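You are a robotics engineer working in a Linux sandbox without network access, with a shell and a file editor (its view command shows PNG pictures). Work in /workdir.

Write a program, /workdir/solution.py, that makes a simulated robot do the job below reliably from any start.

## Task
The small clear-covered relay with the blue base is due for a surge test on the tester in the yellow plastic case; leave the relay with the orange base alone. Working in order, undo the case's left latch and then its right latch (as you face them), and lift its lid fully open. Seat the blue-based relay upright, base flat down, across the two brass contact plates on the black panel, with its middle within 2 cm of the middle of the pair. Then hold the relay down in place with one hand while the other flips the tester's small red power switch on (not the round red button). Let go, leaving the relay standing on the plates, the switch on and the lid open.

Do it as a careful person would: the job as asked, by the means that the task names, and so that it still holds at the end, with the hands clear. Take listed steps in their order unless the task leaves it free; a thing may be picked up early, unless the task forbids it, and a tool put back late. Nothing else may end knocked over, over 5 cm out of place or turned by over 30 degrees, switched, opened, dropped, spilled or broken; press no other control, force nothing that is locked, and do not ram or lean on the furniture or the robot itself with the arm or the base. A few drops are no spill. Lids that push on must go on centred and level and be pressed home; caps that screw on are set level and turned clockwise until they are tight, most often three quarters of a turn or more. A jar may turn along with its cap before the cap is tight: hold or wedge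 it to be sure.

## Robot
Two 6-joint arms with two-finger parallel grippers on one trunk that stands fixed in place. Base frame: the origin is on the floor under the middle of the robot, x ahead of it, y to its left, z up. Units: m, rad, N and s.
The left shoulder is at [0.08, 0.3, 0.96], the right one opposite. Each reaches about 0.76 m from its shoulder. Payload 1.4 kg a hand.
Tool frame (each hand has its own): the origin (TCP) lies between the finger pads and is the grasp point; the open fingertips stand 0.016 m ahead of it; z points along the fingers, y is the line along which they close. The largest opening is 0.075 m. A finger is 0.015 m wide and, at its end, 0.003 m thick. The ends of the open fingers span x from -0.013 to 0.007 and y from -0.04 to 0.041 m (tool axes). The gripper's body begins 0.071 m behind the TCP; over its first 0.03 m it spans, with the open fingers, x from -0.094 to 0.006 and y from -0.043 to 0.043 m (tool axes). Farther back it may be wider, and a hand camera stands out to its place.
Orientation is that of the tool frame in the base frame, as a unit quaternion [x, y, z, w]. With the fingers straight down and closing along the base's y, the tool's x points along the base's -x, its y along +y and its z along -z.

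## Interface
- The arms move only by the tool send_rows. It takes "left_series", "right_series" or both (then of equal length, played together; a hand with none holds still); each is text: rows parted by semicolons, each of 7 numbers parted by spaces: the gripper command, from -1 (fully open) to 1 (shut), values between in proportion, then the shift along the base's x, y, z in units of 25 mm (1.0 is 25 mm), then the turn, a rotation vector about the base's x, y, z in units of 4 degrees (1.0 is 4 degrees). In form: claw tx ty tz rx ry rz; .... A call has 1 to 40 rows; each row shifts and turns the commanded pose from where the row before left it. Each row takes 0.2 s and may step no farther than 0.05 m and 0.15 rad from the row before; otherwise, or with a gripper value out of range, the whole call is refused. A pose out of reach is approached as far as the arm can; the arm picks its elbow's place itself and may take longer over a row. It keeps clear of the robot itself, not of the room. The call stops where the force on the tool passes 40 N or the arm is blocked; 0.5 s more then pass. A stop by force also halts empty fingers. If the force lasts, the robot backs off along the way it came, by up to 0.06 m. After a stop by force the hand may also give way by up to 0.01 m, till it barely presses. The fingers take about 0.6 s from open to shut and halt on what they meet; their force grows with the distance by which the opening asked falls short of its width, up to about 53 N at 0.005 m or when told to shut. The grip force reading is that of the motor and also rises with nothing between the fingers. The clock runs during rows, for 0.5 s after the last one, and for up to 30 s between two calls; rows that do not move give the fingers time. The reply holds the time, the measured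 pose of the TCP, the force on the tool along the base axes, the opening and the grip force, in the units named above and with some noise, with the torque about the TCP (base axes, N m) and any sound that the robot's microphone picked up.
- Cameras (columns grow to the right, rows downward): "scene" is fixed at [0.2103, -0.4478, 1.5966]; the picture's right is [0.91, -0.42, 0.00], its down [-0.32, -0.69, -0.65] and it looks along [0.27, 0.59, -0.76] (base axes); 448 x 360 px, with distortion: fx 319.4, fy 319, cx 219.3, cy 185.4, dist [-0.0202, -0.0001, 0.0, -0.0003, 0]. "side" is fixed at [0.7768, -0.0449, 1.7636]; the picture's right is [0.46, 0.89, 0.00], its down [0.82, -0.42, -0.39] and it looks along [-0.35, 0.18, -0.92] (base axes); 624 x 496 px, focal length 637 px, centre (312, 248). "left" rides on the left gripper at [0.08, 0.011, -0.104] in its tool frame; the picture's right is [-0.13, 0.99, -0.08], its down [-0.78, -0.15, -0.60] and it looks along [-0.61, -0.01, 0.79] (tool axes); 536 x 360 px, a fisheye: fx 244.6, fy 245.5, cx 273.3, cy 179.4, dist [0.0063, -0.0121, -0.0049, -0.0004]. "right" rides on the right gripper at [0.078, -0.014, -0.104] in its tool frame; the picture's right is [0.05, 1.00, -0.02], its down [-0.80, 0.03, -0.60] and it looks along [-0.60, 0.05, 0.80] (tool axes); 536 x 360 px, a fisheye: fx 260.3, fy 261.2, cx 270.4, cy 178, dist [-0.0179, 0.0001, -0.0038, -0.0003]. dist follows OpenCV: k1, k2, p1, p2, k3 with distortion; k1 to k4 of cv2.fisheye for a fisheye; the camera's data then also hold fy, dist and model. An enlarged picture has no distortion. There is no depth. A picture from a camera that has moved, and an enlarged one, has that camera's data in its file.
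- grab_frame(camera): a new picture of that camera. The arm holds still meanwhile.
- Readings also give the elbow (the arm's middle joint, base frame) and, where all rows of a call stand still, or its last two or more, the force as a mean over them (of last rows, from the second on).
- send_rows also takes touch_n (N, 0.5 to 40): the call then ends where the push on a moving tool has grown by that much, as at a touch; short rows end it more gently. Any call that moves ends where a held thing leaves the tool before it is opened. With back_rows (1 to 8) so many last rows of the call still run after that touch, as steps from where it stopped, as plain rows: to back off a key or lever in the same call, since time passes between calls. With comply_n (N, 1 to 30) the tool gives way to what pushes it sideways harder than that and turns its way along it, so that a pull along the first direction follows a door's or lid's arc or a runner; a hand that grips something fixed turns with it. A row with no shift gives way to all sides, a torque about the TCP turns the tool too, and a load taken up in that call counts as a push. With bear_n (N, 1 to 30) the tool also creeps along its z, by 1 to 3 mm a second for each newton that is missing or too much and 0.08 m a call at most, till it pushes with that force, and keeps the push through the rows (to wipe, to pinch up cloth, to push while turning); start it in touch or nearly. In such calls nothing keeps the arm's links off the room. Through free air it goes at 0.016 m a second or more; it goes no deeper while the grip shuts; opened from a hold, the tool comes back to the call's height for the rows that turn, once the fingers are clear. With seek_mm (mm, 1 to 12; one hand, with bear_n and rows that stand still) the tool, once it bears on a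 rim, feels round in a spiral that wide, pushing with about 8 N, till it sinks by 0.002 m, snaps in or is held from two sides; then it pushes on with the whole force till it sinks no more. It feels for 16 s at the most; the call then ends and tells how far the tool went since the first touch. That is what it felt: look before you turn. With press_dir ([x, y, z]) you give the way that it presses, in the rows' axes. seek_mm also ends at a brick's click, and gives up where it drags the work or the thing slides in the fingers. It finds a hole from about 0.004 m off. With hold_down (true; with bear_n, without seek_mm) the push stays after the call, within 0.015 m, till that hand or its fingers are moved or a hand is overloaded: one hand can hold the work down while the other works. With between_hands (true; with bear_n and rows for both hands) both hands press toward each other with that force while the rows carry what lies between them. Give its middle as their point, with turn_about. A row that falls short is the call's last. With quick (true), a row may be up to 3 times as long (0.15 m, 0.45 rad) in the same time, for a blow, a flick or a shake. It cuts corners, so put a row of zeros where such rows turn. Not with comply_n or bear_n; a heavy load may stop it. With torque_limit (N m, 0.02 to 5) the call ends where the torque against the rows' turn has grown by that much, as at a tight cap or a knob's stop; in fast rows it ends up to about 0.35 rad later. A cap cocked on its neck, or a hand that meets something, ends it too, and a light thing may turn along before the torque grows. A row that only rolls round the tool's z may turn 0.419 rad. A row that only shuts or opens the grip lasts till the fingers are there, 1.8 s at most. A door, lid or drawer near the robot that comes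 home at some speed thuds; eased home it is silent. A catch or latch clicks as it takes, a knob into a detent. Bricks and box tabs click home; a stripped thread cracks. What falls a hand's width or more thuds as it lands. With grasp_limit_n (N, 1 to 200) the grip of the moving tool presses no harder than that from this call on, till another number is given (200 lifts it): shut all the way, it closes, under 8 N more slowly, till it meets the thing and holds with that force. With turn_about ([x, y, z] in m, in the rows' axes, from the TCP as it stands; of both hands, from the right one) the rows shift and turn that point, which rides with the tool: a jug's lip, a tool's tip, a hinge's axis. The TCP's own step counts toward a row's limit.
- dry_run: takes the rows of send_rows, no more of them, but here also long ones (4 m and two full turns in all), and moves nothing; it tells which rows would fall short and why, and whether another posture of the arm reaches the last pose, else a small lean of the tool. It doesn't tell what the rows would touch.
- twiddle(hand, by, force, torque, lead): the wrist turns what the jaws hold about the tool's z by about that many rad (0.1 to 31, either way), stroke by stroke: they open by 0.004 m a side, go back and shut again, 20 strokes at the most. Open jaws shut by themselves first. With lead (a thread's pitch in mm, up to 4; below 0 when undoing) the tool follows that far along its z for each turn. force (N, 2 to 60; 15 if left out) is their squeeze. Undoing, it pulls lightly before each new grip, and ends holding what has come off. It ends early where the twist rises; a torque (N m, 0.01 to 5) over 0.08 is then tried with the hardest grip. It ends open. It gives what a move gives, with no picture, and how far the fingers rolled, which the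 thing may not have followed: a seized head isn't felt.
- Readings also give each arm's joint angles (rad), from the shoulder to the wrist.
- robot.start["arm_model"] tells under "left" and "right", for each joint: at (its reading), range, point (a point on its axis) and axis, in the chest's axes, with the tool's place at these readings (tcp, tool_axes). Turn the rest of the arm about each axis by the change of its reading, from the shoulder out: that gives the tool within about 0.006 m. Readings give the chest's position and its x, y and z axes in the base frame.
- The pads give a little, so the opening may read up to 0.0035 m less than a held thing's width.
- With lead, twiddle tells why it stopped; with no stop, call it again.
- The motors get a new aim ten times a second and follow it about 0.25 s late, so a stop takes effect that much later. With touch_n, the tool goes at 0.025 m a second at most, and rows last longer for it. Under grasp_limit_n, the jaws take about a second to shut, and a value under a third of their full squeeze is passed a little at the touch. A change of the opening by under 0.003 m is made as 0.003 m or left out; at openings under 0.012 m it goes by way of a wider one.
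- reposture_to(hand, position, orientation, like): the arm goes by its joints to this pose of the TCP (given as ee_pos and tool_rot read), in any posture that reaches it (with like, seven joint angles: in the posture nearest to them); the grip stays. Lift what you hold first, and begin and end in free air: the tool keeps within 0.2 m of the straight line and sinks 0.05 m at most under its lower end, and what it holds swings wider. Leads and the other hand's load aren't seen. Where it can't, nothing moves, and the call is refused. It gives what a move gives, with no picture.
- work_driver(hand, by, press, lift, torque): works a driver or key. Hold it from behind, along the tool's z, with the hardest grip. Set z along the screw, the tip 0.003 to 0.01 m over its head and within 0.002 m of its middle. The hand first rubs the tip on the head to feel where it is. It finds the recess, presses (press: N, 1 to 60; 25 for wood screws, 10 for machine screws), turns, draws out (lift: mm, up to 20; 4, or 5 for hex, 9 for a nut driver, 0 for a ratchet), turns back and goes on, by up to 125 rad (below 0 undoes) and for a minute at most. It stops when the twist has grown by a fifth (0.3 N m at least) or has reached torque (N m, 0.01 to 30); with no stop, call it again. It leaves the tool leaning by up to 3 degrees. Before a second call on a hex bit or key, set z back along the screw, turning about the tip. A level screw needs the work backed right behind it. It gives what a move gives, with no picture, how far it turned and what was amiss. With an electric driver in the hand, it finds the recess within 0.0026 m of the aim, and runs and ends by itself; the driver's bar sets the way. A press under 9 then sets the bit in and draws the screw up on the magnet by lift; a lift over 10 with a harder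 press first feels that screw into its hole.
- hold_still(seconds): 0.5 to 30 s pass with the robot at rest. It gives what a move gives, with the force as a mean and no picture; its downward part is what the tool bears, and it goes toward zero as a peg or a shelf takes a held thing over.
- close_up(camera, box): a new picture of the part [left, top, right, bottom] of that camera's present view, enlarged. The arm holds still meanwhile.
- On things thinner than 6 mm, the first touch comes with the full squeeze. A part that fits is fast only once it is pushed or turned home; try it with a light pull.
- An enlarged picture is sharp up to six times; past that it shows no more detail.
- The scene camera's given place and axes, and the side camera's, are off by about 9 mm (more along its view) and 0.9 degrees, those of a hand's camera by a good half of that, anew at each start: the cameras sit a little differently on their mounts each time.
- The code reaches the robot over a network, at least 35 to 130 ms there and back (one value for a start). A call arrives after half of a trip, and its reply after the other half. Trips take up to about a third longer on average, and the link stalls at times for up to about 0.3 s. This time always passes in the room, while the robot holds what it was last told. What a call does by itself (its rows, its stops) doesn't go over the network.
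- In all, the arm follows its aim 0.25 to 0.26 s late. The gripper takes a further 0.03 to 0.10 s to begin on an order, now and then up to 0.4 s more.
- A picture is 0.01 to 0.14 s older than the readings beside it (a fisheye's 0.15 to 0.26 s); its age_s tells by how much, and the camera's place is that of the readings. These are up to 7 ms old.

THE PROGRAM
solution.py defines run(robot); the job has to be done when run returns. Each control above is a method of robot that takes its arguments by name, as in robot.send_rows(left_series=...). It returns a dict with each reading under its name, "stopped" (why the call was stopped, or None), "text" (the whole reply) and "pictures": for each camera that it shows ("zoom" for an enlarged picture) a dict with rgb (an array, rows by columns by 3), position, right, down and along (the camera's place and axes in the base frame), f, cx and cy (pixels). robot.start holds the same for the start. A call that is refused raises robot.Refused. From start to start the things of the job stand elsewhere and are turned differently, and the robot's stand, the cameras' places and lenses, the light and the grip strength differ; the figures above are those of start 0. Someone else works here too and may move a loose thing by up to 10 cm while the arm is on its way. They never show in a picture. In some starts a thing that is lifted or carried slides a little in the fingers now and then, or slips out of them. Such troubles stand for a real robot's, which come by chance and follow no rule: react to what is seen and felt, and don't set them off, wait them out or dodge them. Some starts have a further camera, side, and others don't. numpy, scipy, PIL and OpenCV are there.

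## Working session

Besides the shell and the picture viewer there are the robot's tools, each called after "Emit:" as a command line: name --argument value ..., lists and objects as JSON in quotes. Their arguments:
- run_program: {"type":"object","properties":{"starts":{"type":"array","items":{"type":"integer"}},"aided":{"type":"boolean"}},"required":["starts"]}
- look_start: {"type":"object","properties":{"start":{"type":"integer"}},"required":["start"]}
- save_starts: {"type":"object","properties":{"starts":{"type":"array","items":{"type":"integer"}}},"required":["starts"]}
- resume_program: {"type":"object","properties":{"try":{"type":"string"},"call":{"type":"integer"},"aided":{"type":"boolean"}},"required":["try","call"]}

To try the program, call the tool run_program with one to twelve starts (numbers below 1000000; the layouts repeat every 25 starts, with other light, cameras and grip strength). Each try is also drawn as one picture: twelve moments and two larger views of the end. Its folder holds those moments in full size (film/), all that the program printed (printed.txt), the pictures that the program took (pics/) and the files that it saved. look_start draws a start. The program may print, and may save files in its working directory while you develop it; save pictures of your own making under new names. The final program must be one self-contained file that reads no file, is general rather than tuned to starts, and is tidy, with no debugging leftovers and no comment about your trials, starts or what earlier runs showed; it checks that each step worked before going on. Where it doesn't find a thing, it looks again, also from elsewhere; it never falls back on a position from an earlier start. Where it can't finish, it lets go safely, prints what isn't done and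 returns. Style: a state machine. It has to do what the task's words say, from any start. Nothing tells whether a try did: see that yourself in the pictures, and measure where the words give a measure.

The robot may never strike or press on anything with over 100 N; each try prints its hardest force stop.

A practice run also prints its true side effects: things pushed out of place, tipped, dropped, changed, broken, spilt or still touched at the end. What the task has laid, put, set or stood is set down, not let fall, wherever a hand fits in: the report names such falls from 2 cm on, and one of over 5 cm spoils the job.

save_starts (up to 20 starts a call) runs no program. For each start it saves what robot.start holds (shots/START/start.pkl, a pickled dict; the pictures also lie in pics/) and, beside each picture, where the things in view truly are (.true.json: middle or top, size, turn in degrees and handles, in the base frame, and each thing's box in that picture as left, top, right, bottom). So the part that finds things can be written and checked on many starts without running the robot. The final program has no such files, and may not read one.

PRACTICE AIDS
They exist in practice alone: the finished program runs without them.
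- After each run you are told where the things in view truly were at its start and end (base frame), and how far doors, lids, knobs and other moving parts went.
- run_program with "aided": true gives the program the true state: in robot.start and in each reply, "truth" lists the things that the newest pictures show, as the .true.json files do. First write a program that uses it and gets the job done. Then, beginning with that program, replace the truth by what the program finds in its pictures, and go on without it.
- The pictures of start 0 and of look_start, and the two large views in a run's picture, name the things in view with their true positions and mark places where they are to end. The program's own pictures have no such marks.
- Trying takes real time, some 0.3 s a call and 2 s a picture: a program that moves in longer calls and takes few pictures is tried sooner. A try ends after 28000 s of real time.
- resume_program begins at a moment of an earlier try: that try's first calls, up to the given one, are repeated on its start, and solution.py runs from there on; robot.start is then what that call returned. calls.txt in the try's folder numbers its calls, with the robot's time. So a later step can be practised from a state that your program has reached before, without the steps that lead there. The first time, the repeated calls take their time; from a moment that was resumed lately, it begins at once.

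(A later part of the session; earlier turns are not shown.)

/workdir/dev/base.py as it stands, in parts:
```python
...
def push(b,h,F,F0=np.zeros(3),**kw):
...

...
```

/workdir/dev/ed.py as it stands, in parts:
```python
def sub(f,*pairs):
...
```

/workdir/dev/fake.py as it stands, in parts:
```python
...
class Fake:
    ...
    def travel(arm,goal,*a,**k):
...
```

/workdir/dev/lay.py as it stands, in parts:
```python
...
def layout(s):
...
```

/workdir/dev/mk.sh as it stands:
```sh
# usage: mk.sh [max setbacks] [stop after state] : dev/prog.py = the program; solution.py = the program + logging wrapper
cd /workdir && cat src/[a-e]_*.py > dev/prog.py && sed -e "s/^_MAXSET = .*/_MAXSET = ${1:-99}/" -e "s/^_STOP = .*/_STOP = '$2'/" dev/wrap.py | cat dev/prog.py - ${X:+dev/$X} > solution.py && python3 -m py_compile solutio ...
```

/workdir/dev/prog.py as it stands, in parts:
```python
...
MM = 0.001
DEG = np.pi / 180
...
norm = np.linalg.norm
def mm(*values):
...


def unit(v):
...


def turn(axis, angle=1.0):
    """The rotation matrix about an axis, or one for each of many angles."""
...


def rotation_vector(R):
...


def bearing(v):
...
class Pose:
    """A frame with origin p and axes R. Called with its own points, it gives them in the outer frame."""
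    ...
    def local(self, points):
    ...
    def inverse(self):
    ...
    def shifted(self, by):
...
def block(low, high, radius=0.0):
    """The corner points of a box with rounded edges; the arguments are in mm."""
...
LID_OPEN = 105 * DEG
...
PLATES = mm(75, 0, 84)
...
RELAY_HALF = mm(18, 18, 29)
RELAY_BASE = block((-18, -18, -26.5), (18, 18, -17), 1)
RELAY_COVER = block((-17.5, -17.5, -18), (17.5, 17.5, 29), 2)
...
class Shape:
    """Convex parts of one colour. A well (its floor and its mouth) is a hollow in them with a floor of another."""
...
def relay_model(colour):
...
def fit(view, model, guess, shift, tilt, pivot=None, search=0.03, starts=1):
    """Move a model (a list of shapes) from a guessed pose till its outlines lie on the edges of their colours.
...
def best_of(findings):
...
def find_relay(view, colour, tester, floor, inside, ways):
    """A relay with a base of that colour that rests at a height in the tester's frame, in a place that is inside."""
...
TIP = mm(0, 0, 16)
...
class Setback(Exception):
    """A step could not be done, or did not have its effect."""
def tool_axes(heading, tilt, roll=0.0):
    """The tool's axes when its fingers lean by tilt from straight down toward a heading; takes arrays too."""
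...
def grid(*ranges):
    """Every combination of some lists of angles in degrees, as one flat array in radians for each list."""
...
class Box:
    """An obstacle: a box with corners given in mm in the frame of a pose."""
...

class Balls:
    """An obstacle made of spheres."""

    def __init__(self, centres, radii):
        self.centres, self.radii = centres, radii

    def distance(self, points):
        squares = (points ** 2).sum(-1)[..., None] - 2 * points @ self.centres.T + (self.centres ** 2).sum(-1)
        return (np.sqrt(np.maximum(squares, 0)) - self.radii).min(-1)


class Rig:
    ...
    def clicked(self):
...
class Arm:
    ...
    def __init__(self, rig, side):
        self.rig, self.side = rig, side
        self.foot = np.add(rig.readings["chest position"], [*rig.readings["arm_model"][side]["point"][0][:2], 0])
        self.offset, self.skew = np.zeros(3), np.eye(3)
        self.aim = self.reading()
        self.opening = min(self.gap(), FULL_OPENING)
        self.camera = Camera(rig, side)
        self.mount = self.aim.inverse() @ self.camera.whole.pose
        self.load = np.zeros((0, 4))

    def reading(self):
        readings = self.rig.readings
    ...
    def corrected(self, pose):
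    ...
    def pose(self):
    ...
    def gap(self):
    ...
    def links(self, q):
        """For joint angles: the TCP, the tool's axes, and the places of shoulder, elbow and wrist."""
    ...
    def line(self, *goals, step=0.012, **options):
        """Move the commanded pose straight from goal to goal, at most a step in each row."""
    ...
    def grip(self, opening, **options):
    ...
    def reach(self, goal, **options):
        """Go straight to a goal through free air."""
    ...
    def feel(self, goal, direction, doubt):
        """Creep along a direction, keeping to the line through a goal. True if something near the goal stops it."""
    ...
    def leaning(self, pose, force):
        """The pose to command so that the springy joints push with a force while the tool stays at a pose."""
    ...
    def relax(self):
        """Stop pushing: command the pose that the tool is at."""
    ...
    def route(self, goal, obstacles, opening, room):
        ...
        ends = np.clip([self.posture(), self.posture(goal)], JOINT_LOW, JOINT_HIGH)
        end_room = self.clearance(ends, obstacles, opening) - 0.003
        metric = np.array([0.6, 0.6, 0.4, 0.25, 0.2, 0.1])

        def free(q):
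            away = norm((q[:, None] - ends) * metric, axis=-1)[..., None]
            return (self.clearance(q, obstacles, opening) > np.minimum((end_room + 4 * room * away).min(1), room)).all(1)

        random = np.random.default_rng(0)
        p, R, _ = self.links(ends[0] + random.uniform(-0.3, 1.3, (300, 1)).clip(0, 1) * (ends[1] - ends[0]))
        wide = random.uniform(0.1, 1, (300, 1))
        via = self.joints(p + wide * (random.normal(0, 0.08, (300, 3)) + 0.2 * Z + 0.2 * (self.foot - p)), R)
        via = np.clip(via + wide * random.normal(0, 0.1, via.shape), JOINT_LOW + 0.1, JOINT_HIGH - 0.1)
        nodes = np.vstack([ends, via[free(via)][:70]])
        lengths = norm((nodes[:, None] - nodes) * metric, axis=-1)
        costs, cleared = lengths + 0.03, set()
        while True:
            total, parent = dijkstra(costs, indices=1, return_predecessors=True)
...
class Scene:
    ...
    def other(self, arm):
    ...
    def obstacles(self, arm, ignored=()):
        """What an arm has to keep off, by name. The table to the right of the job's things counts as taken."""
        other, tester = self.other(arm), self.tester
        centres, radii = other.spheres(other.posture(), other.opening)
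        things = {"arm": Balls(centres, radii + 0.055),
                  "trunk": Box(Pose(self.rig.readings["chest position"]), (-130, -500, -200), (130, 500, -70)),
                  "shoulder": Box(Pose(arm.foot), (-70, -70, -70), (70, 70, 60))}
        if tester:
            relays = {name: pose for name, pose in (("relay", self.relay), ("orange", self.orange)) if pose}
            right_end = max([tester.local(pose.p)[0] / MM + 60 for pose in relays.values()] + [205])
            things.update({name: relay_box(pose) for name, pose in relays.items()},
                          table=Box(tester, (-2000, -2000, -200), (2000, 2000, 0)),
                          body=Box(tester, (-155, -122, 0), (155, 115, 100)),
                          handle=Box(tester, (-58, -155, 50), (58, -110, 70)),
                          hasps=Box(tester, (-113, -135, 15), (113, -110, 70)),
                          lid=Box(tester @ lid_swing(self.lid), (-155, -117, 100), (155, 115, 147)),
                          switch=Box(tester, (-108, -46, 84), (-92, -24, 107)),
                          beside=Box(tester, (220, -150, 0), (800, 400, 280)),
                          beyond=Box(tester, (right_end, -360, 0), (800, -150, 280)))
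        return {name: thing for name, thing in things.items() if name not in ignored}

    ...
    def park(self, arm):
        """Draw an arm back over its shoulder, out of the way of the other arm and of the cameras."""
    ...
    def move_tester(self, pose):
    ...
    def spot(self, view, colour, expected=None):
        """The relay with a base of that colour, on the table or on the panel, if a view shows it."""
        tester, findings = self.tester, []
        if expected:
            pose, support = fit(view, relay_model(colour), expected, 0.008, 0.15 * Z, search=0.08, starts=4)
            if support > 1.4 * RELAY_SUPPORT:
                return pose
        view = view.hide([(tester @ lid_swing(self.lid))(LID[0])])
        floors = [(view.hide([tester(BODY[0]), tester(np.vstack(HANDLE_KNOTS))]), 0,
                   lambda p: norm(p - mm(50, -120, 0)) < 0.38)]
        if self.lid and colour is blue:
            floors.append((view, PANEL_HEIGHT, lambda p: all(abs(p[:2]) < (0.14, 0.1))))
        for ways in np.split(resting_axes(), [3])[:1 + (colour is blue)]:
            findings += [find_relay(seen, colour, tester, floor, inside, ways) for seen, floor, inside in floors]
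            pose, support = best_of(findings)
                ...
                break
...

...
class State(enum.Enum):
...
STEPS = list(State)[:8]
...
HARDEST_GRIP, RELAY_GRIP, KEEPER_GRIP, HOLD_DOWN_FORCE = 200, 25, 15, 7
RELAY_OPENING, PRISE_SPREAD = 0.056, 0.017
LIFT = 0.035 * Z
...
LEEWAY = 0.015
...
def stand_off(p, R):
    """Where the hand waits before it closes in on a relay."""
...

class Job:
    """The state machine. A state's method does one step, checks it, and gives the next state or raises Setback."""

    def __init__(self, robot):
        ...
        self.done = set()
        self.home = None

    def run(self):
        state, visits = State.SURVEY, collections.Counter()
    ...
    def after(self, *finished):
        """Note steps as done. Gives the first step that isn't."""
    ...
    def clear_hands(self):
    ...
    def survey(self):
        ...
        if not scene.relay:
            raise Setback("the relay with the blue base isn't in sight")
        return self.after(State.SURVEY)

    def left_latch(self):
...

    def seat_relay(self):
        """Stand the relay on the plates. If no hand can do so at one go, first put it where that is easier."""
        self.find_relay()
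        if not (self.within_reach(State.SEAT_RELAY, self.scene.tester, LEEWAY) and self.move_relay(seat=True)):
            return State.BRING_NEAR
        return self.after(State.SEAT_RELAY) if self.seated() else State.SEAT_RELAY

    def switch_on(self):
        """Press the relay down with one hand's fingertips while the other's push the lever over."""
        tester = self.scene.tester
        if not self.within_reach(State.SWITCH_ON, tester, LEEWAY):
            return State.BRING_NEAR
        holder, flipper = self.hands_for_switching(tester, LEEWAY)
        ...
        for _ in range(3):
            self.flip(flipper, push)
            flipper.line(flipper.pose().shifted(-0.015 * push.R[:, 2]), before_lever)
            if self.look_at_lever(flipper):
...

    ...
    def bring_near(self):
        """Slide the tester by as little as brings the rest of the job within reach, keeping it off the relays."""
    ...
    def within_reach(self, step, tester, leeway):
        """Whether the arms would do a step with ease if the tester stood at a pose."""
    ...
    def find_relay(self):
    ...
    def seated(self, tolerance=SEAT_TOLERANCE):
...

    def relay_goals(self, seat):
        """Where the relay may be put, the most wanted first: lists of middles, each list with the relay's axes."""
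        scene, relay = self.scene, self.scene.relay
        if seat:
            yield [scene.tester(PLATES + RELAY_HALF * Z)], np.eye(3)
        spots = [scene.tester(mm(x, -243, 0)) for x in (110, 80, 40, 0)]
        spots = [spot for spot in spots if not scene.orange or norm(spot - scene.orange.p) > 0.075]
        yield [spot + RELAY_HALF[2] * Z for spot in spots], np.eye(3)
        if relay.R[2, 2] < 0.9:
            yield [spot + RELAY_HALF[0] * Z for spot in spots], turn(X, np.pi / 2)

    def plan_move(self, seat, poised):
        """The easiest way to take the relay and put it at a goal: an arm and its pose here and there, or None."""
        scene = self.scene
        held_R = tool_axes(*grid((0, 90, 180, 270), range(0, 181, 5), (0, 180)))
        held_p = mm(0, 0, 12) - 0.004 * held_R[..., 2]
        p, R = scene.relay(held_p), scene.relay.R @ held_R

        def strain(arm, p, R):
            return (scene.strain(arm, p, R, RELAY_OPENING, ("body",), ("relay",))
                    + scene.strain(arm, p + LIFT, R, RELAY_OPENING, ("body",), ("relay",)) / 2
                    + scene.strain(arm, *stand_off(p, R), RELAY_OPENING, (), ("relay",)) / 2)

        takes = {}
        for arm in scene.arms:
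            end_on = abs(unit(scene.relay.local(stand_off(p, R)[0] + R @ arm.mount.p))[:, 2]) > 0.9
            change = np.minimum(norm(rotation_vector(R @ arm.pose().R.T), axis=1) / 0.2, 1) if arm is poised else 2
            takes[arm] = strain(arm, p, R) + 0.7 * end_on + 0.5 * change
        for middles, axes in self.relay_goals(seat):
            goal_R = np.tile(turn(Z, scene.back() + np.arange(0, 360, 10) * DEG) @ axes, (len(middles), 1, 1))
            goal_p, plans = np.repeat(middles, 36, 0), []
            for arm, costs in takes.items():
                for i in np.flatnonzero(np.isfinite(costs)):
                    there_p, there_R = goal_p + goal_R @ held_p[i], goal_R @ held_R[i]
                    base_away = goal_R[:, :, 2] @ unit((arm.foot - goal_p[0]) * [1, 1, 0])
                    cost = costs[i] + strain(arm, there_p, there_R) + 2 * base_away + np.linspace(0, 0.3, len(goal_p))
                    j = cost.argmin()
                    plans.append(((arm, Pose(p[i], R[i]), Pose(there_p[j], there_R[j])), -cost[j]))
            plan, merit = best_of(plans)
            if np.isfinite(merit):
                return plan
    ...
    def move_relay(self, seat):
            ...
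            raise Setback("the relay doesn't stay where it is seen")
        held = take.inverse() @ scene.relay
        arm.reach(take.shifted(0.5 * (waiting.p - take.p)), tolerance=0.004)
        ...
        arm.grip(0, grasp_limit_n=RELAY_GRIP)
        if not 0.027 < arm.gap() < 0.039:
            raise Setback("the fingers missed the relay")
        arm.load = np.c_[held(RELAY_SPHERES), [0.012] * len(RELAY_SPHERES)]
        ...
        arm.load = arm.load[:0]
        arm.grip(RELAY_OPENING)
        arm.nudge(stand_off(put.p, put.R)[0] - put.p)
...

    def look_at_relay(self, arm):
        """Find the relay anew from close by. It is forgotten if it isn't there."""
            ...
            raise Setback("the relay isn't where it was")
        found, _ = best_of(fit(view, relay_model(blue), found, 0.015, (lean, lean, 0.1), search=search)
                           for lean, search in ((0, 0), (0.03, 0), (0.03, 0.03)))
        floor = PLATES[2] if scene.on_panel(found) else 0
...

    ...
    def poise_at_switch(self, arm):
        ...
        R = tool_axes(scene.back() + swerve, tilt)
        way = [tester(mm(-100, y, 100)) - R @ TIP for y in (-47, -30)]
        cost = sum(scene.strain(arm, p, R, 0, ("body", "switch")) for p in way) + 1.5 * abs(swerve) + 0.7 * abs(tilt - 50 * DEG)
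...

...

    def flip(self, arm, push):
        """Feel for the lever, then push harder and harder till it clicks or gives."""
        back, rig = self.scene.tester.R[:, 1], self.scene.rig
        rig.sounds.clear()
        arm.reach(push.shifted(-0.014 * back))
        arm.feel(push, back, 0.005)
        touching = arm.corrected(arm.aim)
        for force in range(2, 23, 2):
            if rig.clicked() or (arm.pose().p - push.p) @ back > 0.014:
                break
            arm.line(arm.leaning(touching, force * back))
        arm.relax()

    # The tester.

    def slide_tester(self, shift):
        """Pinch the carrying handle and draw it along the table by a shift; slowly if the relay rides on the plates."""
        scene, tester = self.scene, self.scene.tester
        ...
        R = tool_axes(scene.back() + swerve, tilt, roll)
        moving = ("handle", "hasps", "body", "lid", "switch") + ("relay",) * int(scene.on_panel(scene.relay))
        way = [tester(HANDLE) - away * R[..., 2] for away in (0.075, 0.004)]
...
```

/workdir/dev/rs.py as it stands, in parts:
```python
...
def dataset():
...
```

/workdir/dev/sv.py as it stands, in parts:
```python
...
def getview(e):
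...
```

View /workdir/dev/v/s.png

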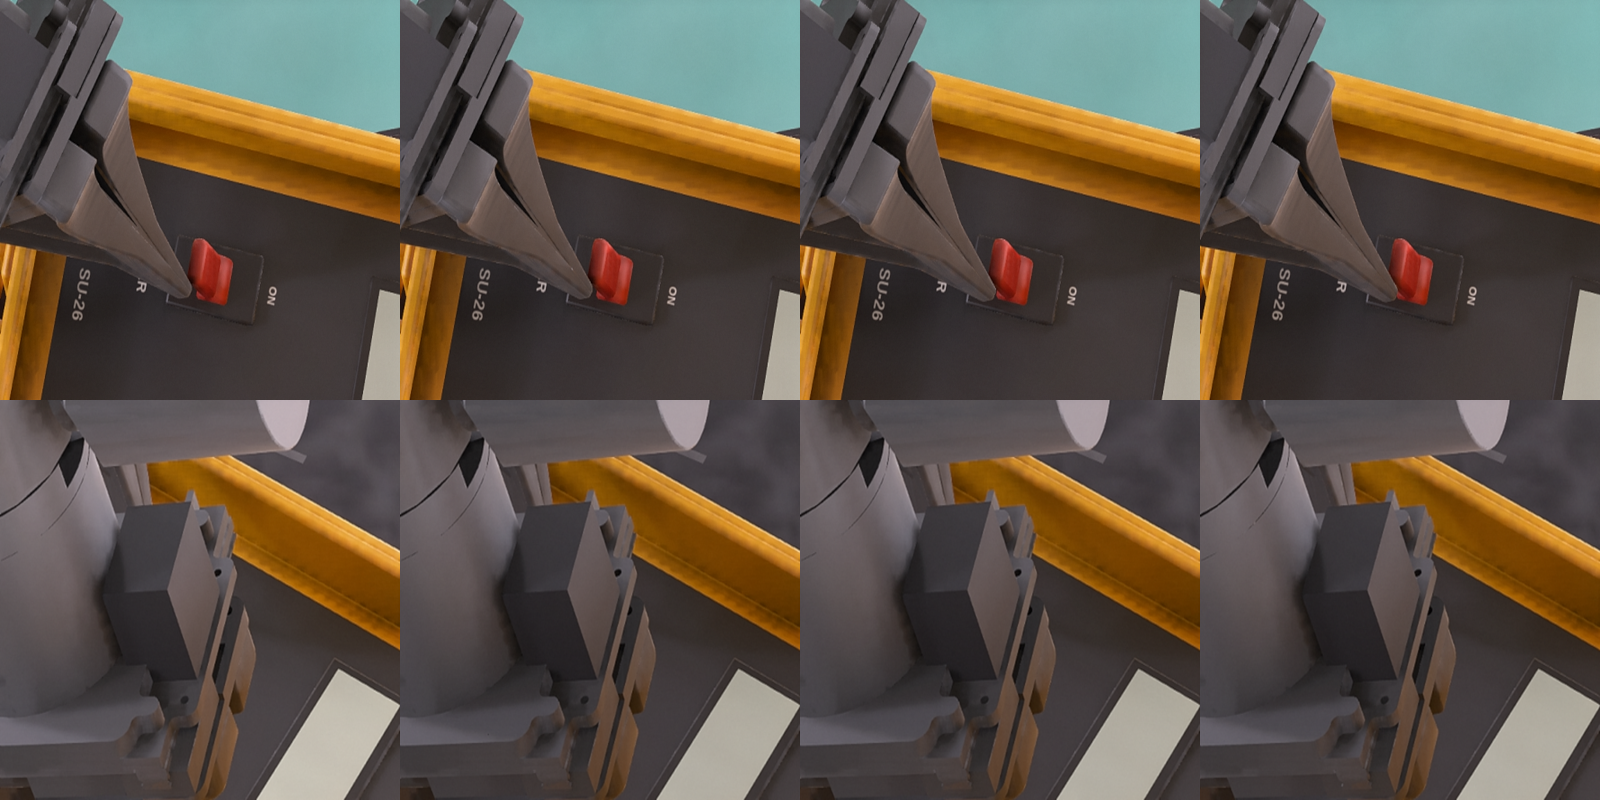

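```bash
for i in $(seq 110); do [ -f /tmp/bash_jobs.1000/77f0e9984085/rc ] && break; sleep 5; done; cat /tmp/bash_jobs.1000/77f0e9984085/stdout /tmp/bash_jobs.1000/77f0e9984085/stderr; top -bn1 | head -12
```

```text
old bad 19 / 440 median along -0.0 sd 0.7 s0 good [0.43 0.54 0.64] s good [0.51 0.56 0.66] s bad [0.54 0.62 0.62]
    23:10:88(23,25,24,4) 23:10:176(4) 25:18:115(21) 25:6:113(-11,-11,-11) 29:113:90(9,9,9,9) 29:113:121(32,32,32) 29:113:130(29) 29:114:67(-23,11)
d3 bad 26 / 440 median along 0.1 sd 0.6 s0 good [0.46 0.5  0.62] s good [0.47 0.52 0.63] s bad [0.5  0.59 0.6 ]
    23:10:88(3,3,2,2) 23:10:90(7,7,7,7) 23:10:107(18) 25:18:115(21) 29:113:83(-24,-24) 29:113:90(9,9,9,9) 29:113:103(20,20) 29:114:67(-23,-23,-23,-23) 29:124:82(-17,-18) 29:124:84(-7) 29:124:88(8)
d5 bad 43 / 440 median along 0.3 sd 1.1 s0 good [0.43 0.49 0.61] s good [0.44 0.5  0.63] s bad [0.52 0.59 0.59]
    23:10:88(-0,1,0,0) 23:10:90(7,7,7,7) 23:10:107(18,18) 23:10:124(1) 25:18:115(26) 25:19:114(21) 25:4:98(8) 25:4:116(12,12,12,12) 29:113:83(-23,-23) 29:113:90(9,9,9,9) 29:113:100(-27) 29:113:103(24,48,48,27) 29:114:67(-24,-24,-24,-23) 29:123:73(8) 29:124:82(-16,-16) 29:124:84(8,9,8,9) 29:124:88(8,8,8)
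w3 bad 18 / 440 median along 0.1 sd 1.0 s0 good [0.37 0.41 0.49] s good [0.39 0.44 0.52] s bad [0.42 0.51 0.51]
    25:4:98(9,8,8,8) 25:4:116(10,11) 25:6:113(-10,-10,-10,-10) 29:113:90(9,9,9,9) 29:114:67(-24,-24,-24,-24)
1856.1359150409698
top - 16:59:40 up  4:51,  0 users,  load average: 1.23, 1.79, 1.75
Tasks: 80 total, 1 running, 78 sleep, 0 d-sleep, 0 stopped, 1 zombie
%Cpu(s):  0.0 us,  0.0 sy,  0.0 ni, 97.6 id,  2.4 wa,  0.0 hi,  0.0 si,  0.0 st 
MiB Mem :   3984.7 total,   3567.7 free,    333.9 used,    308.9 buff/cache     
MiB Swap:      0.0 total,      0.0 free,      0.0 used.   3650.8 avail Mem 

  PID USER      PR  NI    VIRT    RES    SHR S  %CPU  %MEM     TIME+ COMMAND
    1 root      10 -10   65900  13596  10052 S   0.0   0.3   0:51.87 process_a+
    2 root      20   0       0      0      0 S   0.0   0.0   0:00.00 kthreadd
    3 root      20   0       0      0      0 S   0.0   0.0   0:00.00 pool_work+
    4 root       0 -20       0      0      0 I   0.0   0.0   0:00.00 kworker/R+
    5 root       0 -20       0      0      0 I   0.0   0.0   0:00.00 kworker/R+
```

```bash
cd /workdir/dev; cat > t22.py <<'E'
from rs import *
import prog, time
from multiprocessing import Pool
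cv2.setNumThreads(1)
WALLS=[block((17,-18,-26.5),(18,18,-17.3))@R.T for R in turn(Z,np.arange(4)*np.pi/2)]
class Band(Shape):
    def __init__(s,k,*a): Shape.__init__(s,*a); s.k=k
    def outline(s,eye,spacing):
        f=[p for p in s.parts if (eye-p.mean(0))[:2]@p.mean(0)[:2]>0]
        return Shape(s.colour,f or s.parts).outline(eye,spacing/s.k)
MODELS={'old':relay_model(blue)[:2],
 'b2':[Shape(None,[RELAY_BASE,RELAY_COVER]),Shape(blue,[RELAY_BASE]),Band(2,blue,WALLS)],
 'B3':[Shape(None,[RELAY_BASE,RELAY_COVER]),Band(3,blue,WALLS)]}
ids='23:10:88 23:10:90 23:10:107 23:10:176 25:18:115 25:6:113 25:4:98 25:4:116 29:113:83 29:113:90 29:113:93 29:113:100 29:113:103 29:113:121 29:113:130 29:124:84 29:124:88 25:19:134 29:116:149 29:123:111 25:11:98 22:6:78 23:7:144 25:6:134'.split()
D={e['id']:e for e in dataset()}
def one(k):
    e=D[k]; v=getview(e); v.pose=Pose(*e['fits'][-1][1]); P=Pose(*e['fits'][-1][2]); d=unit(P.p-v.pose.p)
    P=P.shifted(-d*((P.p-e['true'].p)@d))
    rng=np.random.default_rng(1); out=k.ljust(11)
    G=[Pose(P.p+rng.normal(0,.007,3),turn(Z,rng.normal(0,.08))@e['true'].R) for _ in range(3)]
    for k,m in MODELS.items():
        r=[]
        for g in G:
            f,s0=fit(v,m,g,0.008,0.15*Z,search=0.08,starts=4)
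            f,s=best_of(fit(v,m,f,0.015,(l,l,.1),search=se) for l,se in((0,0),(.03,0),(.03,.03)))
            x=f.p-P.p; out+=f'{x@d*1000:4.0f}/{s*100:.0f}'
        out+='  |'
    return out
if __name__=='__main__':
    for r in Pool(2).map(one,ids): print(r)
E
time OMP_NUM_THREADS=1 OPENBLAS_NUM_THREADS=1 python3 t22.py
```

```text
23:10:88      7/57  27/51  27/51  |   5/62   5/62   5/62  |   7/67   6/67   6/67  |
23:10:90     -0/55  -1/55  -0/55  |  -0/66  -0/66  -0/66  |  -0/70  -0/70  -0/71  |
23:10:107    -1/71  -1/71  -2/71  |  -2/73  -2/73  -2/73  |  -2/75  -2/75  -2/75  |
23:10:176    -1/59  -1/59  -2/60  |  -2/69  -2/68  -2/69  |  -2/75  -2/74  -2/74  |
25:18:115    24/39   3/58   3/58  |   3/67   3/67   3/67  |   3/71   3/71   3/71  |
25:6:113     -1/62  -1/62  -1/62  |  -0/65  -0/65  -0/65  |   0/79   0/79   0/79  |
25:4:98       2/65   2/65   2/65  |   2/38   2/37   2/38  |  10/35  10/35  10/35  |
25:4:116      0/75   0/75   0/75  |   1/79   1/79   1/79  |   2/88   2/88   2/88  |
29:113:83    35/52  35/52  35/52  |   3/59   3/59   3/59  |   3/66   3/66   3/66  |
29:113:90    29/54  29/54  29/54  |  30/61  30/61  30/61  |  30/68  30/68  30/67  |
29:113:93    23/52  23/51  23/51  |  -1/62  24/58  24/58  |  -1/71  24/62  24/62  |
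29:113:100   22/55  22/55  22/55  |  -4/61  22/61  -4/62  |  -4/69  -4/69  -4/69  |
29:113:103   24/52  24/52  24/52  |   0/61   0/62   0/61  |   0/71   0/71   0/71  |
29:113:121   31/54  31/54  31/54  |  32/62  32/62  32/62  |  32/70  33/69  -1/70  |
29:113:130   25/51  26/50  -3/61  |  -3/68  -3/68  -3/68  |  -3/75  -3/75  -3/75  |
29:124:84    -6/66  -6/66  -6/66  |  -6/66  -6/66  -6/66  |  -6/68  -5/68  -6/68  |
29:124:88    -4/69  -4/69  -4/69  |  -4/73  -4/73  -4/73  |  -4/78  -4/78  -4/78  |
25:19:134    -1/55  -1/55  -1/55  |  -1/64  -1/64  -1/64  |  -0/70  -0/69  -0/69  |
29:116:149    5/54   6/54   6/54  |   6/63   6/63   6/63  |   6/67   6/67   6/67  |
29:123:111   -2/54  -2/55  -2/55  |  -1/62  -1/62  -1/62  |  -1/71  -1/71  -1/71  |
25:11:98     -2/53  -2/53  -2/53  |  -1/64  -1/63  -1/64  |  -1/72  -1/72  -1/72  |
22:6:78      -2/57  -2/57  -2/57  |  -1/64  -1/64  -1/64  |  -1/74  -1/73  -1/74  |
23:7:144     -4/74  -4/74  -4/74  |  -4/77  -4/77  -4/77  |  -4/81  -4/81  -4/81  |
25:6:134     -1/61  -1/61  -1/61  |   0/58   0/58   0/58  |   0/62   1/62   0/62  |
real	3m16.089s
user	6m19.776s
sys	0m0.171s
```

```bash
cd /workdir/dev; python3 - <<'E'
s=open('t22.py').read()
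a=s.index("        return Shape(s.colour,f or"); b=s.index("ids='")
s=s[:a]+'''        if not f: return Shape(s.colour,[RELAY_BASE]).outline(eye,spacing)
        P,N=Shape(s.colour,f).outline(eye,spacing/s.k[0]); c=np.where(abs(N[:,2])<0.2,s.k[1],1)
        return np.repeat(P,c,0),np.repeat(N,c,0)
S=Shape(None,[RELAY_BASE,RELAY_COVER])
MODELS={'a':[S,Shape(blue,[RELAY_BASE]),Band((1,8),blue,WALLS)],'b':[S,Band((2,4),blue,WALLS)],'c':[S,Shape(blue,[RELAY_BASE]),Band((1.5,10),blue,WALLS)]}
'''+s[b:]
open('t22.py','w').write(s)
E
time OMP_NUM_THREADS=1 OPENBLAS_NUM_THREADS=1 python3 t22.py
```

```text
23:10:88      2/63   2/63   2/62  |   3/67   3/67   3/67  |   2/67   2/67   1/67  |
23:10:90      0/68   0/68   0/68  |   0/71   0/71   0/71  |   0/72   0/72   0/72  |
23:10:107    -2/70  -2/70  -2/70  |  -2/73  -2/73  -2/73  |  -2/70  -2/70  -2/70  |
23:10:176    -1/71  -1/71  -1/71  |  -1/76  -1/76  -1/76  |  -1/75  -1/75  -1/75  |
25:18:115     4/69   4/69   4/69  |   4/71   4/72   4/72  |   4/72   4/72   4/72  |
25:6:113      0/64   0/64   0/64  |   0/77   0/77   0/77  |   1/67   1/67   1/67  |
25:4:98       2/55   2/55   2/55  |   2/65   2/65   2/65  |   2/55   2/55   2/55  |
25:4:116      1/78   1/78   1/78  |   2/88   2/88   2/88  |   1/79   1/79   1/79  |
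29:113:83     3/63   4/63   4/63  |   3/67   3/67   3/67  |   4/67   4/67   4/68  |
29:113:90    -3/63  -3/64  -3/64  |  -3/71  -3/71  -3/71  |  -3/68  -3/68  -3/68  |
29:113:93    -1/66  -1/66  -1/66  |  -1/73  -1/74  -1/73  |  -1/72  -1/72  -1/72  |
29:113:100   -4/64  -4/64  -4/64  |  -4/72  -4/72  -4/72  |  -4/69  -4/69  -4/69  |
29:113:103    2/64   1/64   1/64  |   0/73   0/73   1/73  |   2/70   2/70   2/70  |
29:113:121   -0/61   2/61  -0/62  |  -0/71  -0/71  -0/71  |  -0/66   0/65  -0/65  |
29:113:130   -2/68  -2/68  -2/68  |  -2/74  -2/75  -2/75  |  -2/70  -2/71  -2/71  |
29:124:84    -5/56  -5/56  -5/56  |  -5/59  -5/59  -5/59  |  -5/54  -5/54  -5/54  |
29:124:88    -4/76  -4/76  -4/76  |  -4/80  -4/80  -4/80  |  -4/79  -4/79  -4/79  |
25:19:134     0/68   0/68   0/68  |   0/71   0/71   0/71  |   1/73   1/73   1/73  |
29:116:149    6/66   6/66   6/66  |   6/69   6/69   6/69  |   6/69   6/69   6/69  |
29:123:111   -1/66  -1/66  -1/66  |  -1/73  -1/73  -1/73  |  -0/69  -0/69  -0/69  |
25:11:98     -1/65  -1/65  -1/65  |  -1/73  -1/73  -1/73  |  -0/69  -1/69  -0/69  |
22:6:78      -1/64  -1/64  -1/64  |  -1/74  -1/74  -1/74  |  -0/67  -0/68  -0/67  |
23:7:144     -4/76  -4/76  -4/76  |  -4/80  -4/80  -4/80  |  -3/77  -3/77  -3/77  |
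25:6:134      1/41   1/41   1/41  |   1/45   1/45   1/45  |   2/37   2/37   2/37  |
real	4m52.867s
user	9m1.105s
sys	0m0.250s
```

```bash
cd /workdir/dev; cat ed.py; python3 - <<'E'
from ed import sub
sub('a',("RELAY_COVER =","RELAY_SIDES = [block((17, -18, -26.5), (18, 18, -17.3)) @ R.T for R in turn(Z, np.arange(4) * np.pi / 2)]\nRELAY_COVER ="))
sub('b',('''def tester_model(lid_angle):''','''class Band(Shape):
    """The sides of a relay's base that face the eye. Their short ends tell the most, so those count several times."""

    def outline(self, eye, spacing):
        facing = [side for side in self.parts if (eye - side.mean(0))[:2] @ side.mean(0)[:2] > 0]
        points, normals = Shape(self.colour, facing or [RELAY_BASE]).outline(eye, spacing / 2)
        counts = np.where(abs(normals[:, 2]) < 0.2, 4 if facing else 1, 1)
        return np.repeat(points, counts, 0), np.repeat(normals, counts, 0)


def tester_model(lid_angle):'''),
('''def relay_model(colour):
    return [Shape(None, [RELAY_BASE, RELAY_COVER]), Shape(colour, [RELAY_BASE])]''','''def relay_model(colour, close=False):
    """A relay. From close by, the top of its base is left out: the cover takes its colour away."""
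    return [Shape(None, [RELAY_BASE, RELAY_COVER]), Band(colour, RELAY_SIDES) if close else Shape(colour, [RELAY_BASE])]'''))
E
sh mk.sh 3; cat > t23.py <<'E'
from rs import *
from multiprocessing import Pool
cv2.setNumThreads(1)
D=[e for e in dataset() if e['fits'][-1][3]>0.4]
def one(e):
    v=getview(e); v.pose=Pose(*e['fits'][-1][1]); P=Pose(*e['fits'][-1][2]); d=unit(P.p-v.pose.p)
    r=[fit(v,relay_model(blue,True),P,0.015,(l,l,.1),search=se) for l,se in((0,0),(.03,0),(.03,.03),(.03,.08))]
    f,s=best_of(r); x=f.p-P.p; a=(f.p-e['true'].p)@d*1000
    return e['id'],(P.p-e['true'].p)@d*1000,a,norm(x-x@d*d)*1000,s,[(round((q.p-e['true'].p)@d*1000),round(t*100)) for q,t in r],(bearing((e['true'].R.T@f.R)[:,0])/DEG+45)%90-45,(bearing((e['true'].R.T@P.R)[:,0])/DEG+45)%90-45
if __name__=='__main__':
    R=Pool(2).map(one,D)
    for r in R:
        if abs(r[1]-r[2])>3 or r[3]>1.5 or r[4]<.55: print(r[0],np.round(r[1:5],2),r[5])
    A=np.array([r[1:5]+r[6:] for r in R]); print(np.percentile(A,[1,10,50,90,99],axis=0).round(2))
E
time OMP_NUM_THREADS=1 OPENBLAS_NUM_THREADS=1 python3 t23.py
```

```text
def sub(f,*pairs):
    import glob
    p=glob.glob(f'/workdir/src/{f}_*.py')[0] if len(f)==1 else f; s=open(p).read()
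    for pr in pairs:
        if len(pr)==2:
            assert s.count(pr[0])==1,(s.count(pr[0]),pr[0]); s=s.replace(*pr)
        else:
            assert s.count(pr[0])==1,(s.count(pr[0]),pr[0]); a=s.index(pr[0]); b=s.index(pr[1],a+1) if pr[1] else len(s); s=s[:a]+pr[2]+s[b:]
    open(p,'w').write(s)
23:10:88 [23.22  3.84  4.48  0.67] [(4, 66), (4, 67), (4, 67), (4, 67)]
25:4:98 [1.7  1.73 0.03 0.55] [(2, 55), (2, 55), (2, 55), (2, 55)]
25:6:113 [9.81 0.45 1.92 0.77] [(1, 68), (0, 77), (0, 76), (0, 77)]
25:6:134 [-0.55  1.19  0.23  0.46] [(1, 45), (1, 46), (1, 45), (1, 46)]
29:113:83 [34.29  3.97  7.17  0.66] [(35, 58), (35, 59), (35, 59), (4, 66)]
29:113:90 [20.21 -2.6   5.38  0.69] [(25, 56), (21, 55), (-3, 69), (-3, 69)]
29:113:93 [45.7  -0.92 10.1   0.68] [(46, 51), (45, 53), (45, 52), (-1, 68)]
29:113:100 [21.98 -3.83  6.54  0.67] [(23, 61), (22, 61), (22, 60), (-4, 67)]
29:113:103 [24.05  0.92  6.01  0.7 ] [(25, 55), (25, 56), (25, 56), (1, 70)]
29:114:67 [23.26  0.38  5.74  0.69] [(1, 68), (22, 64), (22, 64), (0, 69)]
29:117:89 [15.34  9.69  1.28  0.72] [(10, 72), (12, 71), (13, 66), (12, 66)]
29:123:93 [-1.62 -0.18  0.29  0.53] [(0, 53), (0, 53), (0, 53), (0, 53)]
[[-8.36 -7.63  0.13  0.53 -2.79 -3.22]
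 [-3.42 -2.84  0.2   0.68 -1.41 -1.66]
 [-1.21 -0.3   0.29  0.76 -0.04 -0.08]
 [ 6.14  3.99  0.44  0.82  1.19  1.17]
 [33.37  9.47  7.12  0.86  3.29  3.19]]
real	1m14.194s
user	2m22.180s
sys	0m0.405s
```

```bash
cd /workdir/dev; python3 - <<'E'
from ed import sub
sub('c',('''class Balls:''','''class Hollow:
    """An obstacle: one box with another cut out of it."""

    def __init__(self, solid, hole):
        self.solid, self.hole = solid, hole

    def distance(self, points):
        return np.maximum(self.solid.distance(points), -self.hole.distance(points))


class Balls:'''),
('''        self.load = np.zeros((0, 4))
''','''        self.load = np.zeros((0, 4))
        self.random = np.random.default_rng(0)
'''),
('''        random = np.random.default_rng(0)
        p, R, _ = self.links(ends[0]''','''        random = self.random
        p, R, _ = self.links(ends[0]'''))
sub('d',('''body=Box(tester, (-155, -122, 0), (155, 115, 100)),''','''body=Hollow(Box(tester, (-155, -122, 0), (155, 115, 100)),
                                      Box(tester, (-135, -95, 83), (135, 95, 500))),'''),
('''                          beside=Box(''','''                          button=Box(tester, (-52, -57, 84), (-28, -33, 95)),
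                          beside=Box('''),
('''fit(view, relay_model(colour), expected,''','''fit(view, relay_model(colour, True), expected,'''))
sub('e',('''RELAY_OPENING, PRISE_SPREAD = 0.056, 0.017''','''PRISE_SPREAD = 0.017'''),
('''class Job:''','''def relay_grasps():
    """Sets of ways to pinch the relay, in its frame: the TCPs, the tool's axes, the opening, and what the set costs."""
    across = tool_axes(*grid((0, 90, 180, 270), range(0, 181, 5), (0, 180)))
    endwise = tool_axes(*grid(range(0, 360, 10), (90,), (-90, 90)))
    for R, height, opening, cost in ((across, 12, 56, 0), (across, 12, 46, 1.5), (across, -10, 46, 2), (endwise, 0, 72, 2)):
        for short, surcharge in ((0.004, 0), (0.013, 1)):
            yield mm(0, 0, height) - short * R[..., 2], R, opening * MM, cost + surcharge


class Job:'''),
('''        self.home = None

    def run''','''        self.home, self.relay_stand = None, None

    def run'''),
('''            raise Setback("the relay with the blue base isn't in sight")
        return self.after(State.SURVEY)''','''            raise Setback("the relay with the blue base isn't in sight")
        self.relay_stand = scene.relay.p
        return self.after(State.SURVEY)'''),
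('''    def seat_relay(self):''','''    def switch_on''','''    def seat_relay(self):
        """Stand the relay on the plates. If no hand can do so at one go, first put it where that is easier."""
        scene = self.scene
        self.find_relay()
        if self.within_reach(State.SEAT_RELAY, scene.tester, LEEWAY) and self.move_relay(seat=True):
            return self.after(State.SEAT_RELAY) if self.seated() else State.SEAT_RELAY
        if self.within_reach(State.SEAT_RELAY, scene.tester, -0.06):
            scene.relay = None
            raise Setback("no hand can get at the relay")
        return State.BRING_NEAR

'''),
('''    def relay_goals(self, seat):''','''        held = take.inverse() @ scene.relay''','''    def relay_goals(self, seat):
        """Where the relay may be put, the most wanted first: lists of middles, each list with the relay's axes."""
        scene, home = self.scene, self.home or self.scene.tester
        plates = [scene.tester(PLATES)] * seat
        things = scene.obstacles(scene.left, ("table", "relay", "arm")).values()
        rows = {-0.243, min(home.local(self.relay_stand)[1], -0.243)}
        spots = [home(x * MM * X + y * Y) for y in sorted(rows, reverse=True) for x in (110, 80, 40, 0, -40)]
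        spots = [spot for spot in spots if min(thing.distance(spot + 0.04 * Z) for thing in things) > 0.05]
        goals = [(plates, np.eye(3)), (spots, np.eye(3)), (plates + spots, turn(X, np.pi / 2))]
        for places, axes in goals[:3 if scene.relay.R[2, 2] < 0.9 else 2]:
            if places:
                yield np.array(places) + abs(axes[2]) @ RELAY_HALF * Z, axes

    def plan_move(self, seat, poised):
        """The easiest way to put the relay at a goal: an arm, its opening, and its pose here and there; or None."""
        scene = self.scene

        def strain(arm, p, R, opening):
            return sum(share * scene.strain(arm, place, R, opening, (), ("relay",))
                       for share, place in ((1, p), (0.5, p + LIFT), (0.5, stand_off(p, R)[0])))

        takes = []
        for arm, (held_p, held_R, opening, cost) in itertools.product(scene.arms, relay_grasps()):
            p, R = scene.relay(held_p), scene.relay.R @ held_R
            end_on = abs(unit(scene.relay.local(stand_off(p, R)[0] + R @ arm.mount.p))[:, 2]) > 0.9
            change = np.minimum(norm(rotation_vector(R @ arm.pose().R.T), axis=1) / 0.2, 1) if arm is poised else 2
            costs = cost + strain(arm, p, R, opening) + 0.7 * end_on + 0.5 * change
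            takes += [(costs[i], arm, opening, Pose(held_p[i], held_R[i])) for i in np.flatnonzero(np.isfinite(costs))]
        for middles, axes in self.relay_goals(seat):
            goal_R = np.tile(turn(Z, scene.back() + np.arange(0, 360, 10) * DEG) @ axes, (len(middles), 1, 1))
            goal_p, plan, least = np.repeat(middles, 36, 0), None, np.inf
            for cost, arm, opening, held in sorted(takes, key=lambda take: take[0]):
                if cost > least:
                    break
                p, R = goal_p + goal_R @ held.p, goal_R @ held.R
                base_away = 1 + goal_R[:, :, 2] @ unit((arm.foot - goal_p[0]) * [1, 1, 0])
                costs = cost + strain(arm, p, R, opening) + 2 * (base_away - base_away.min()) + np.linspace(0, 0.3, len(p))
                if costs.min() < least:
                    plan, least = (arm, opening, scene.relay @ held, Pose(p[costs.argmin()], R[costs.argmin()])), costs.min()
            if plan:
                return plan
        return None

    def move_relay(self, seat):
        """Take the relay, set it down at a goal and look at it there. False if no arm can do that."""
        scene, arm = self.scene, None
        for _ in range(5):
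            plan = self.plan_move(seat, arm)
            if not plan:
                return False
            poised, (arm, opening, take, put) = arm, plan
            waiting = Pose(*stand_off(take.p, take.R))
            if arm is poised and norm((waiting @ arm.mount).p - (arm.pose() @ arm.mount).p) + norm(waiting.p - arm.pose().p) < 0.06:
                break
            scene.park(scene.other(arm))
            scene.travel(arm, waiting, opening)
            self.look_at_relay(arm)
        else:
            raise Setback("the relay doesn't stay where it is seen")
        arm.opening = opening
'''),
('''        if not 0.027 < arm.gap() < 0.039:
            raise Setback("the fingers missed the relay")''','''        if not -0.009 < arm.gap() - 2 * abs(held.R[1]) @ RELAY_HALF < 0.003:
            raise Setback("the fingers missed the relay")'''),
('''        arm.grip(RELAY_OPENING)''','''        arm.grip(opening)'''),
('''        found, _ = best_of(fit(view, relay_model(blue), found, 0.015, (lean, lean, 0.1), search=search)
                           for lean, search in ((0, 0), (0.03, 0), (0.03, 0.03)))''','''        found, _ = best_of(fit(view, relay_model(blue, True), found, 0.015, (lean, lean, 0.1), search=search)
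                           for lean, search in ((0, 0), (0.03, 0), (0.03, 0.03), (0.03, 0.08)))'''),
('''moving = ("handle", "hasps", "body", "lid", "switch")''','''moving = ("handle", "hasps", "body", "lid", "switch", "button")'''),
('''            self.flip(flipper, push)
''','''            push = push.shifted(-0.5 * self.flip(flipper, push))
'''),
('''    def flip(self, arm, push):''','''    # The tester.''','''    def flip(self, arm, push):
        """Feel for the lever, then push harder and harder till it clicks or gives. Gives how far the tips slid aside."""
        back, rig = self.scene.tester.R[:, 1], self.scene.rig
        rig.sounds.clear()
        arm.reach(push.shifted(-0.014 * back))
        arm.feel(push, back, 0.005)
        touching, strayed = arm.corrected(arm.aim), np.zeros(3)
        direction = unit(back + 0.3 * push.R[:, 2] * (push.R[2, 2] > -0.5))
        for force in range(2, 27, 2):
            if rig.clicked() or (arm.pose().p - push.p) @ back > 0.014:
                break
            strayed = arm.pose().p - push.p
            arm.line(arm.leaning(touching, force * direction))
        arm.relax()
        return strayed - strayed @ back * back

'''),
('''way = [tester(mm(-100, y, 100)) - R @ TIP for y in (-47, -30)]''','''lower = np.outer(np.interp(tilt / DEG, (50, 70), (0, 0.002)), Z)
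        way = [tester(mm(-100, y, 100)) - lower - R @ TIP for y in (-47, -30)]'''))
E
sh mk.sh 3; cat fk.sh; cat > drop.py <<'E'
# offline: can a dropped relay be seated?  usage: drop.py layouts...
import sys,copy,io,contextlib
from fake import *
def setup(n):
    T,O,C=layout(n); C=Pose(O,C); j=Job(Fake(n)); sc=j.scene
    rel=lambda k:Pose(T[k]['centre'],turn(Z,T[k]['yaw']*DEG)) if k in T else Pose(C(mm(140,-280,29)))
    sc.tester=j.home=C; sc.lid=LID_OPEN; sc.orange=rel('110 volt relay'); sc.relay=rel('24 volt relay'); j.relay_stand=sc.relay.p
    j.done=set(STEPS[:4]); j.clear_hands(); j.slide_tester=lambda s:sc.move_tester(sc.tester.shifted(s))
    if not j.within_reach(State.SEAT_RELAY,C,LEEWAY): j.bring_near()
    return j
def pose(j,rng):
    sc=j.scene; a=sc.tester.local(j.relay_stand); things=sc.obstacles(sc.left,('relay','table','arm','beside','beyond','button'))
    pts=np.array([(x,y,z) for x in(-18,0,18) for y in(-18,0,18) for z in(-29,-10,10,29)])*MM
    while 1:
        p=a+(PLATES-a)*rng.uniform(-.3,1.3).__float__().__max__ if 0 else a+(PLATES-a)*np.clip(rng.uniform(-.3,1.3),0,1)+rng.normal(0,.04,3)
        R=turn(Z,rng.uniform(0,7))@turn(X,rng.choice([0,90,180],p=[.2,.75,.05])*DEG)
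        p[2]=abs(R[2])@RELAY_HALF+(.084 if all(abs(p[:2])<(.15,.11)) else 0); P=sc.tester@Pose(p,R)
        if p[1]<.1 and min(t.distance(P(pts)).min() for t in things.values())>0 and not(p[2]<.05 and p[1]>-.11): return P
if __name__=='__main__':
  for n in map(int,sys.argv[1:]):
    j=setup(n); sc=j.scene; T0=sc.tester; rng=np.random.default_rng(n); res=[]; t=time.time()
    for k in range(8):
        sc.tester=T0; sc.relay=P=pose(j,rng); s=''; L=T0.inverse()@P; ok=0
        for v in range(6):
            sc.variety=.2*(v+1)
            pl=j.within_reach(State.SEAT_RELAY,sc.tester,LEEWAY) and j.plan_move(True,None)
            if pl:
                arm,op,take,put=pl; sc.relay=put@take.inverse()@sc.relay; s+={56:'n',46:'w',72:'e'}[round(op*1000)]
                if j.seated(): ok=1; break
            elif j.within_reach(State.SEAT_RELAY,sc.tester,-.06): s+='x'
            else:
                try: s+='b' if j.bring_near() is State.SEAT_RELAY else 'm'
                except Setback: s+='B'
        res.append(s if ok else f"FAIL({L.p[0]*1000:.0f},{L.p[1]*1000:.0f},{'up' if L.R[2,2]>.9 else 'dn' if L.R[2,2]<-.9 else round(bearing(L.R[:,2])/DEG)}:{s})")
    print(n,' '.join(res),f'{time.time()-t:.0f}s',flush=True)
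E
export OMP_NUM_THREADS=1; (timeout 550 python3 drop.py $(seq 0 12) > /tmp/d1 2>&1 & timeout 550 python3 drop.py $(seq 13 24) > /tmp/d2 2>&1; wait); cat /tmp/d1 /tmp/d2
```

```text
cd /workdir/dev; (if [ $# = 0 ]; then seq 0 24; else echo $*; fi) | xargs -P 2 -n 13 python3 fake.py | sort -n | uniq -c | sed -e 's/^ *1 //' -e 's/undo:/u/g' -e 's/open:/o/g' -e 's/move:/m/g' -e 's/pois:/p/g' -e 's/hold:/h/g' -e 's/slid:/s/g' -e 's/\[ */[/g'
0 nn nn FAIL(212,-149,179:bbbbxx) FAIL(90,-41,121:wnnnnn) n FAIL(179,-117,up:bbbxxx) FAIL(242,-147,162:bbbbxx) FAIL(254,-193,dn:bbbbxx) 8s
1 bbnn FAIL(-120,-175,dn:mmmmmm) FAIL(-1,-7,dn:bbbxxx) FAIL(-135,-245,167:nwwwww) FAIL(-78,-221,-98:nnnnnn) FAIL(43,30,-180:bbeeee) FAIL(71,-18,-142:bnnnnn) FAIL(73,-25,15:eeeeee) 14s
2 FAIL(-35,-205,151:nnnnnn) n FAIL(-18,-166,168:mmmmmm) FAIL(32,-23,120:nnnnnn) nn n n nn 9s
3 n FAIL(19,-194,24:nnnnnn) FAIL(58,-45,30:nnnnnn) FAIL(4,-186,-7:ennnnn) FAIL(83,44,-170:ennnnn) n n nn 19s
4 FAIL(131,-264,-61:nnnnnn) n FAIL(110,-215,17:nnnnnn) n nn n FAIL(146,-286,dn:wnnnnn) FAIL(82,34,-47:ennnnn) 26s
5 nn FAIL(97,-40,-8:wnnnnn) FAIL(22,7,90:ennnnn) FAIL(202,-253,113:nnnnnn) FAIL(190,-188,dn:bbbbbx) FAIL(61,-40,71:nnnnnn) nn nn 22s
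6 n n FAIL(62,-173,-61:nnnnnn) FAIL(48,24,-64:ennnnn) n FAIL(-17,-300,-30:nnnnnn) FAIL(14,-16,78:nnnnnn) FAIL(79,23,-5:nnnnnn) 24s
7 FAIL(270,-234,32:nnnnnn) n n FAIL(252,-237,-97:ennnnn) FAIL(78,54,127:nnnnnn) FAIL(244,-217,147:ennnnn) FAIL(96,-55,6:nnnnnn) FAIL(262,-267,30:nnnnnn) 15s
8 nn FAIL(74,-283,13:nnnnnn) nn nn nn FAIL(33,-194,137:wnnnnn) n n 24s
9 FAIL(85,-66,-163:ennnnn) n FAIL(129,-190,37:bbbxxx) FAIL(99,-199,dn:bbbxxx) bn n FAIL(48,-219,61:nnnnnn) n 12s
10 n FAIL(172,-194,dn:bbbxxx) nn FAIL(135,-163,164:ennnnn) FAIL(224,-111,-165:bbbxxx) FAIL(77,-50,dn:bbbxxx) nn n 10s
11 FAIL(149,-186,58:nnnnnn) FAIL(88,-67,179:ennnnn) n n n n n n 7s
12 FAIL(146,-196,50:bbbbxx) nn FAIL(114,-288,98:nnnnnn) FAIL(129,-196,-80:ennnnn) FAIL(84,-263,74:nnnnnn) enn FAIL(86,-248,78:nnnnnn) FAIL(103,-228,151:ennnnn) 48s
13 en n n nn FAIL(169,-152,-26:ennnnn) bn n FAIL(123,-218,132:nnnnnn) 12s
14 FAIL(36,-63,167:nnnnnn) n n n FAIL(142,-171,172:ennnnn) FAIL(209,-166,-70:ennnnn) n FAIL(178,-234,136:nnnnnn) 14s
15 FAIL(96,38,10:bbbbwn) n FAIL(21,-215,98:nnnnnn) FAIL(93,-51,52:nnnnnn) FAIL(19,-10,14:ennnnn) nn n nn 28s
16 n n FAIL(85,-224,135:nnnnnn) n bn nn n n 8s
17 FAIL(89,-22,-4:ennnnn) FAIL(44,-195,12:ennnnn) FAIL(-4,-186,138:wnnnnn) FAIL(105,-256,137:nnnnnn) FAIL(89,-8,54:nnnnnn) FAIL(26,-171,174:ennnnn) FAIL(73,-254,-21:nnnnnn) nn 47s
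18 FAIL(64,44,-154:weeeee) n FAIL(73,-1,154:bbenee) FAIL(123,-196,-4:nnnnnn) FAIL(112,-172,46:wnnnnn) nn nn n 8s
19 bnn n FAIL(178,-233,86:nnnnnn) nn nn FAIL(118,-231,dn:nnnnnn) FAIL(60,-28,132:ennnnn) nn 21s
20 n n n n n FAIL(46,-41,125:nnnnnn) n n 5s
21 n n FAIL(43,-57,131:nnnnnn) n n n FAIL(61,-1,39:nnnnnn) n 4s
22 FAIL(-13,-205,dn:mmmmmm) n nn nn FAIL(62,20,148:ennnnn) FAIL(52,7,dn:bbbxxx) FAIL(-38,31,96:nnnnnn) n 30s
23 nn FAIL(46,-250,77:nnnnnn) nn nn FAIL(44,-2,110:ennnnn) n nn nn 18s
24 FAIL(24,-219,136:nnnnnn) wn FAIL(2,-169,97:wnnnnn) n FAIL(12,-156,-174:mmmmmm) FAIL(-32,-3,9:nnnnnn) nn n 19s
```

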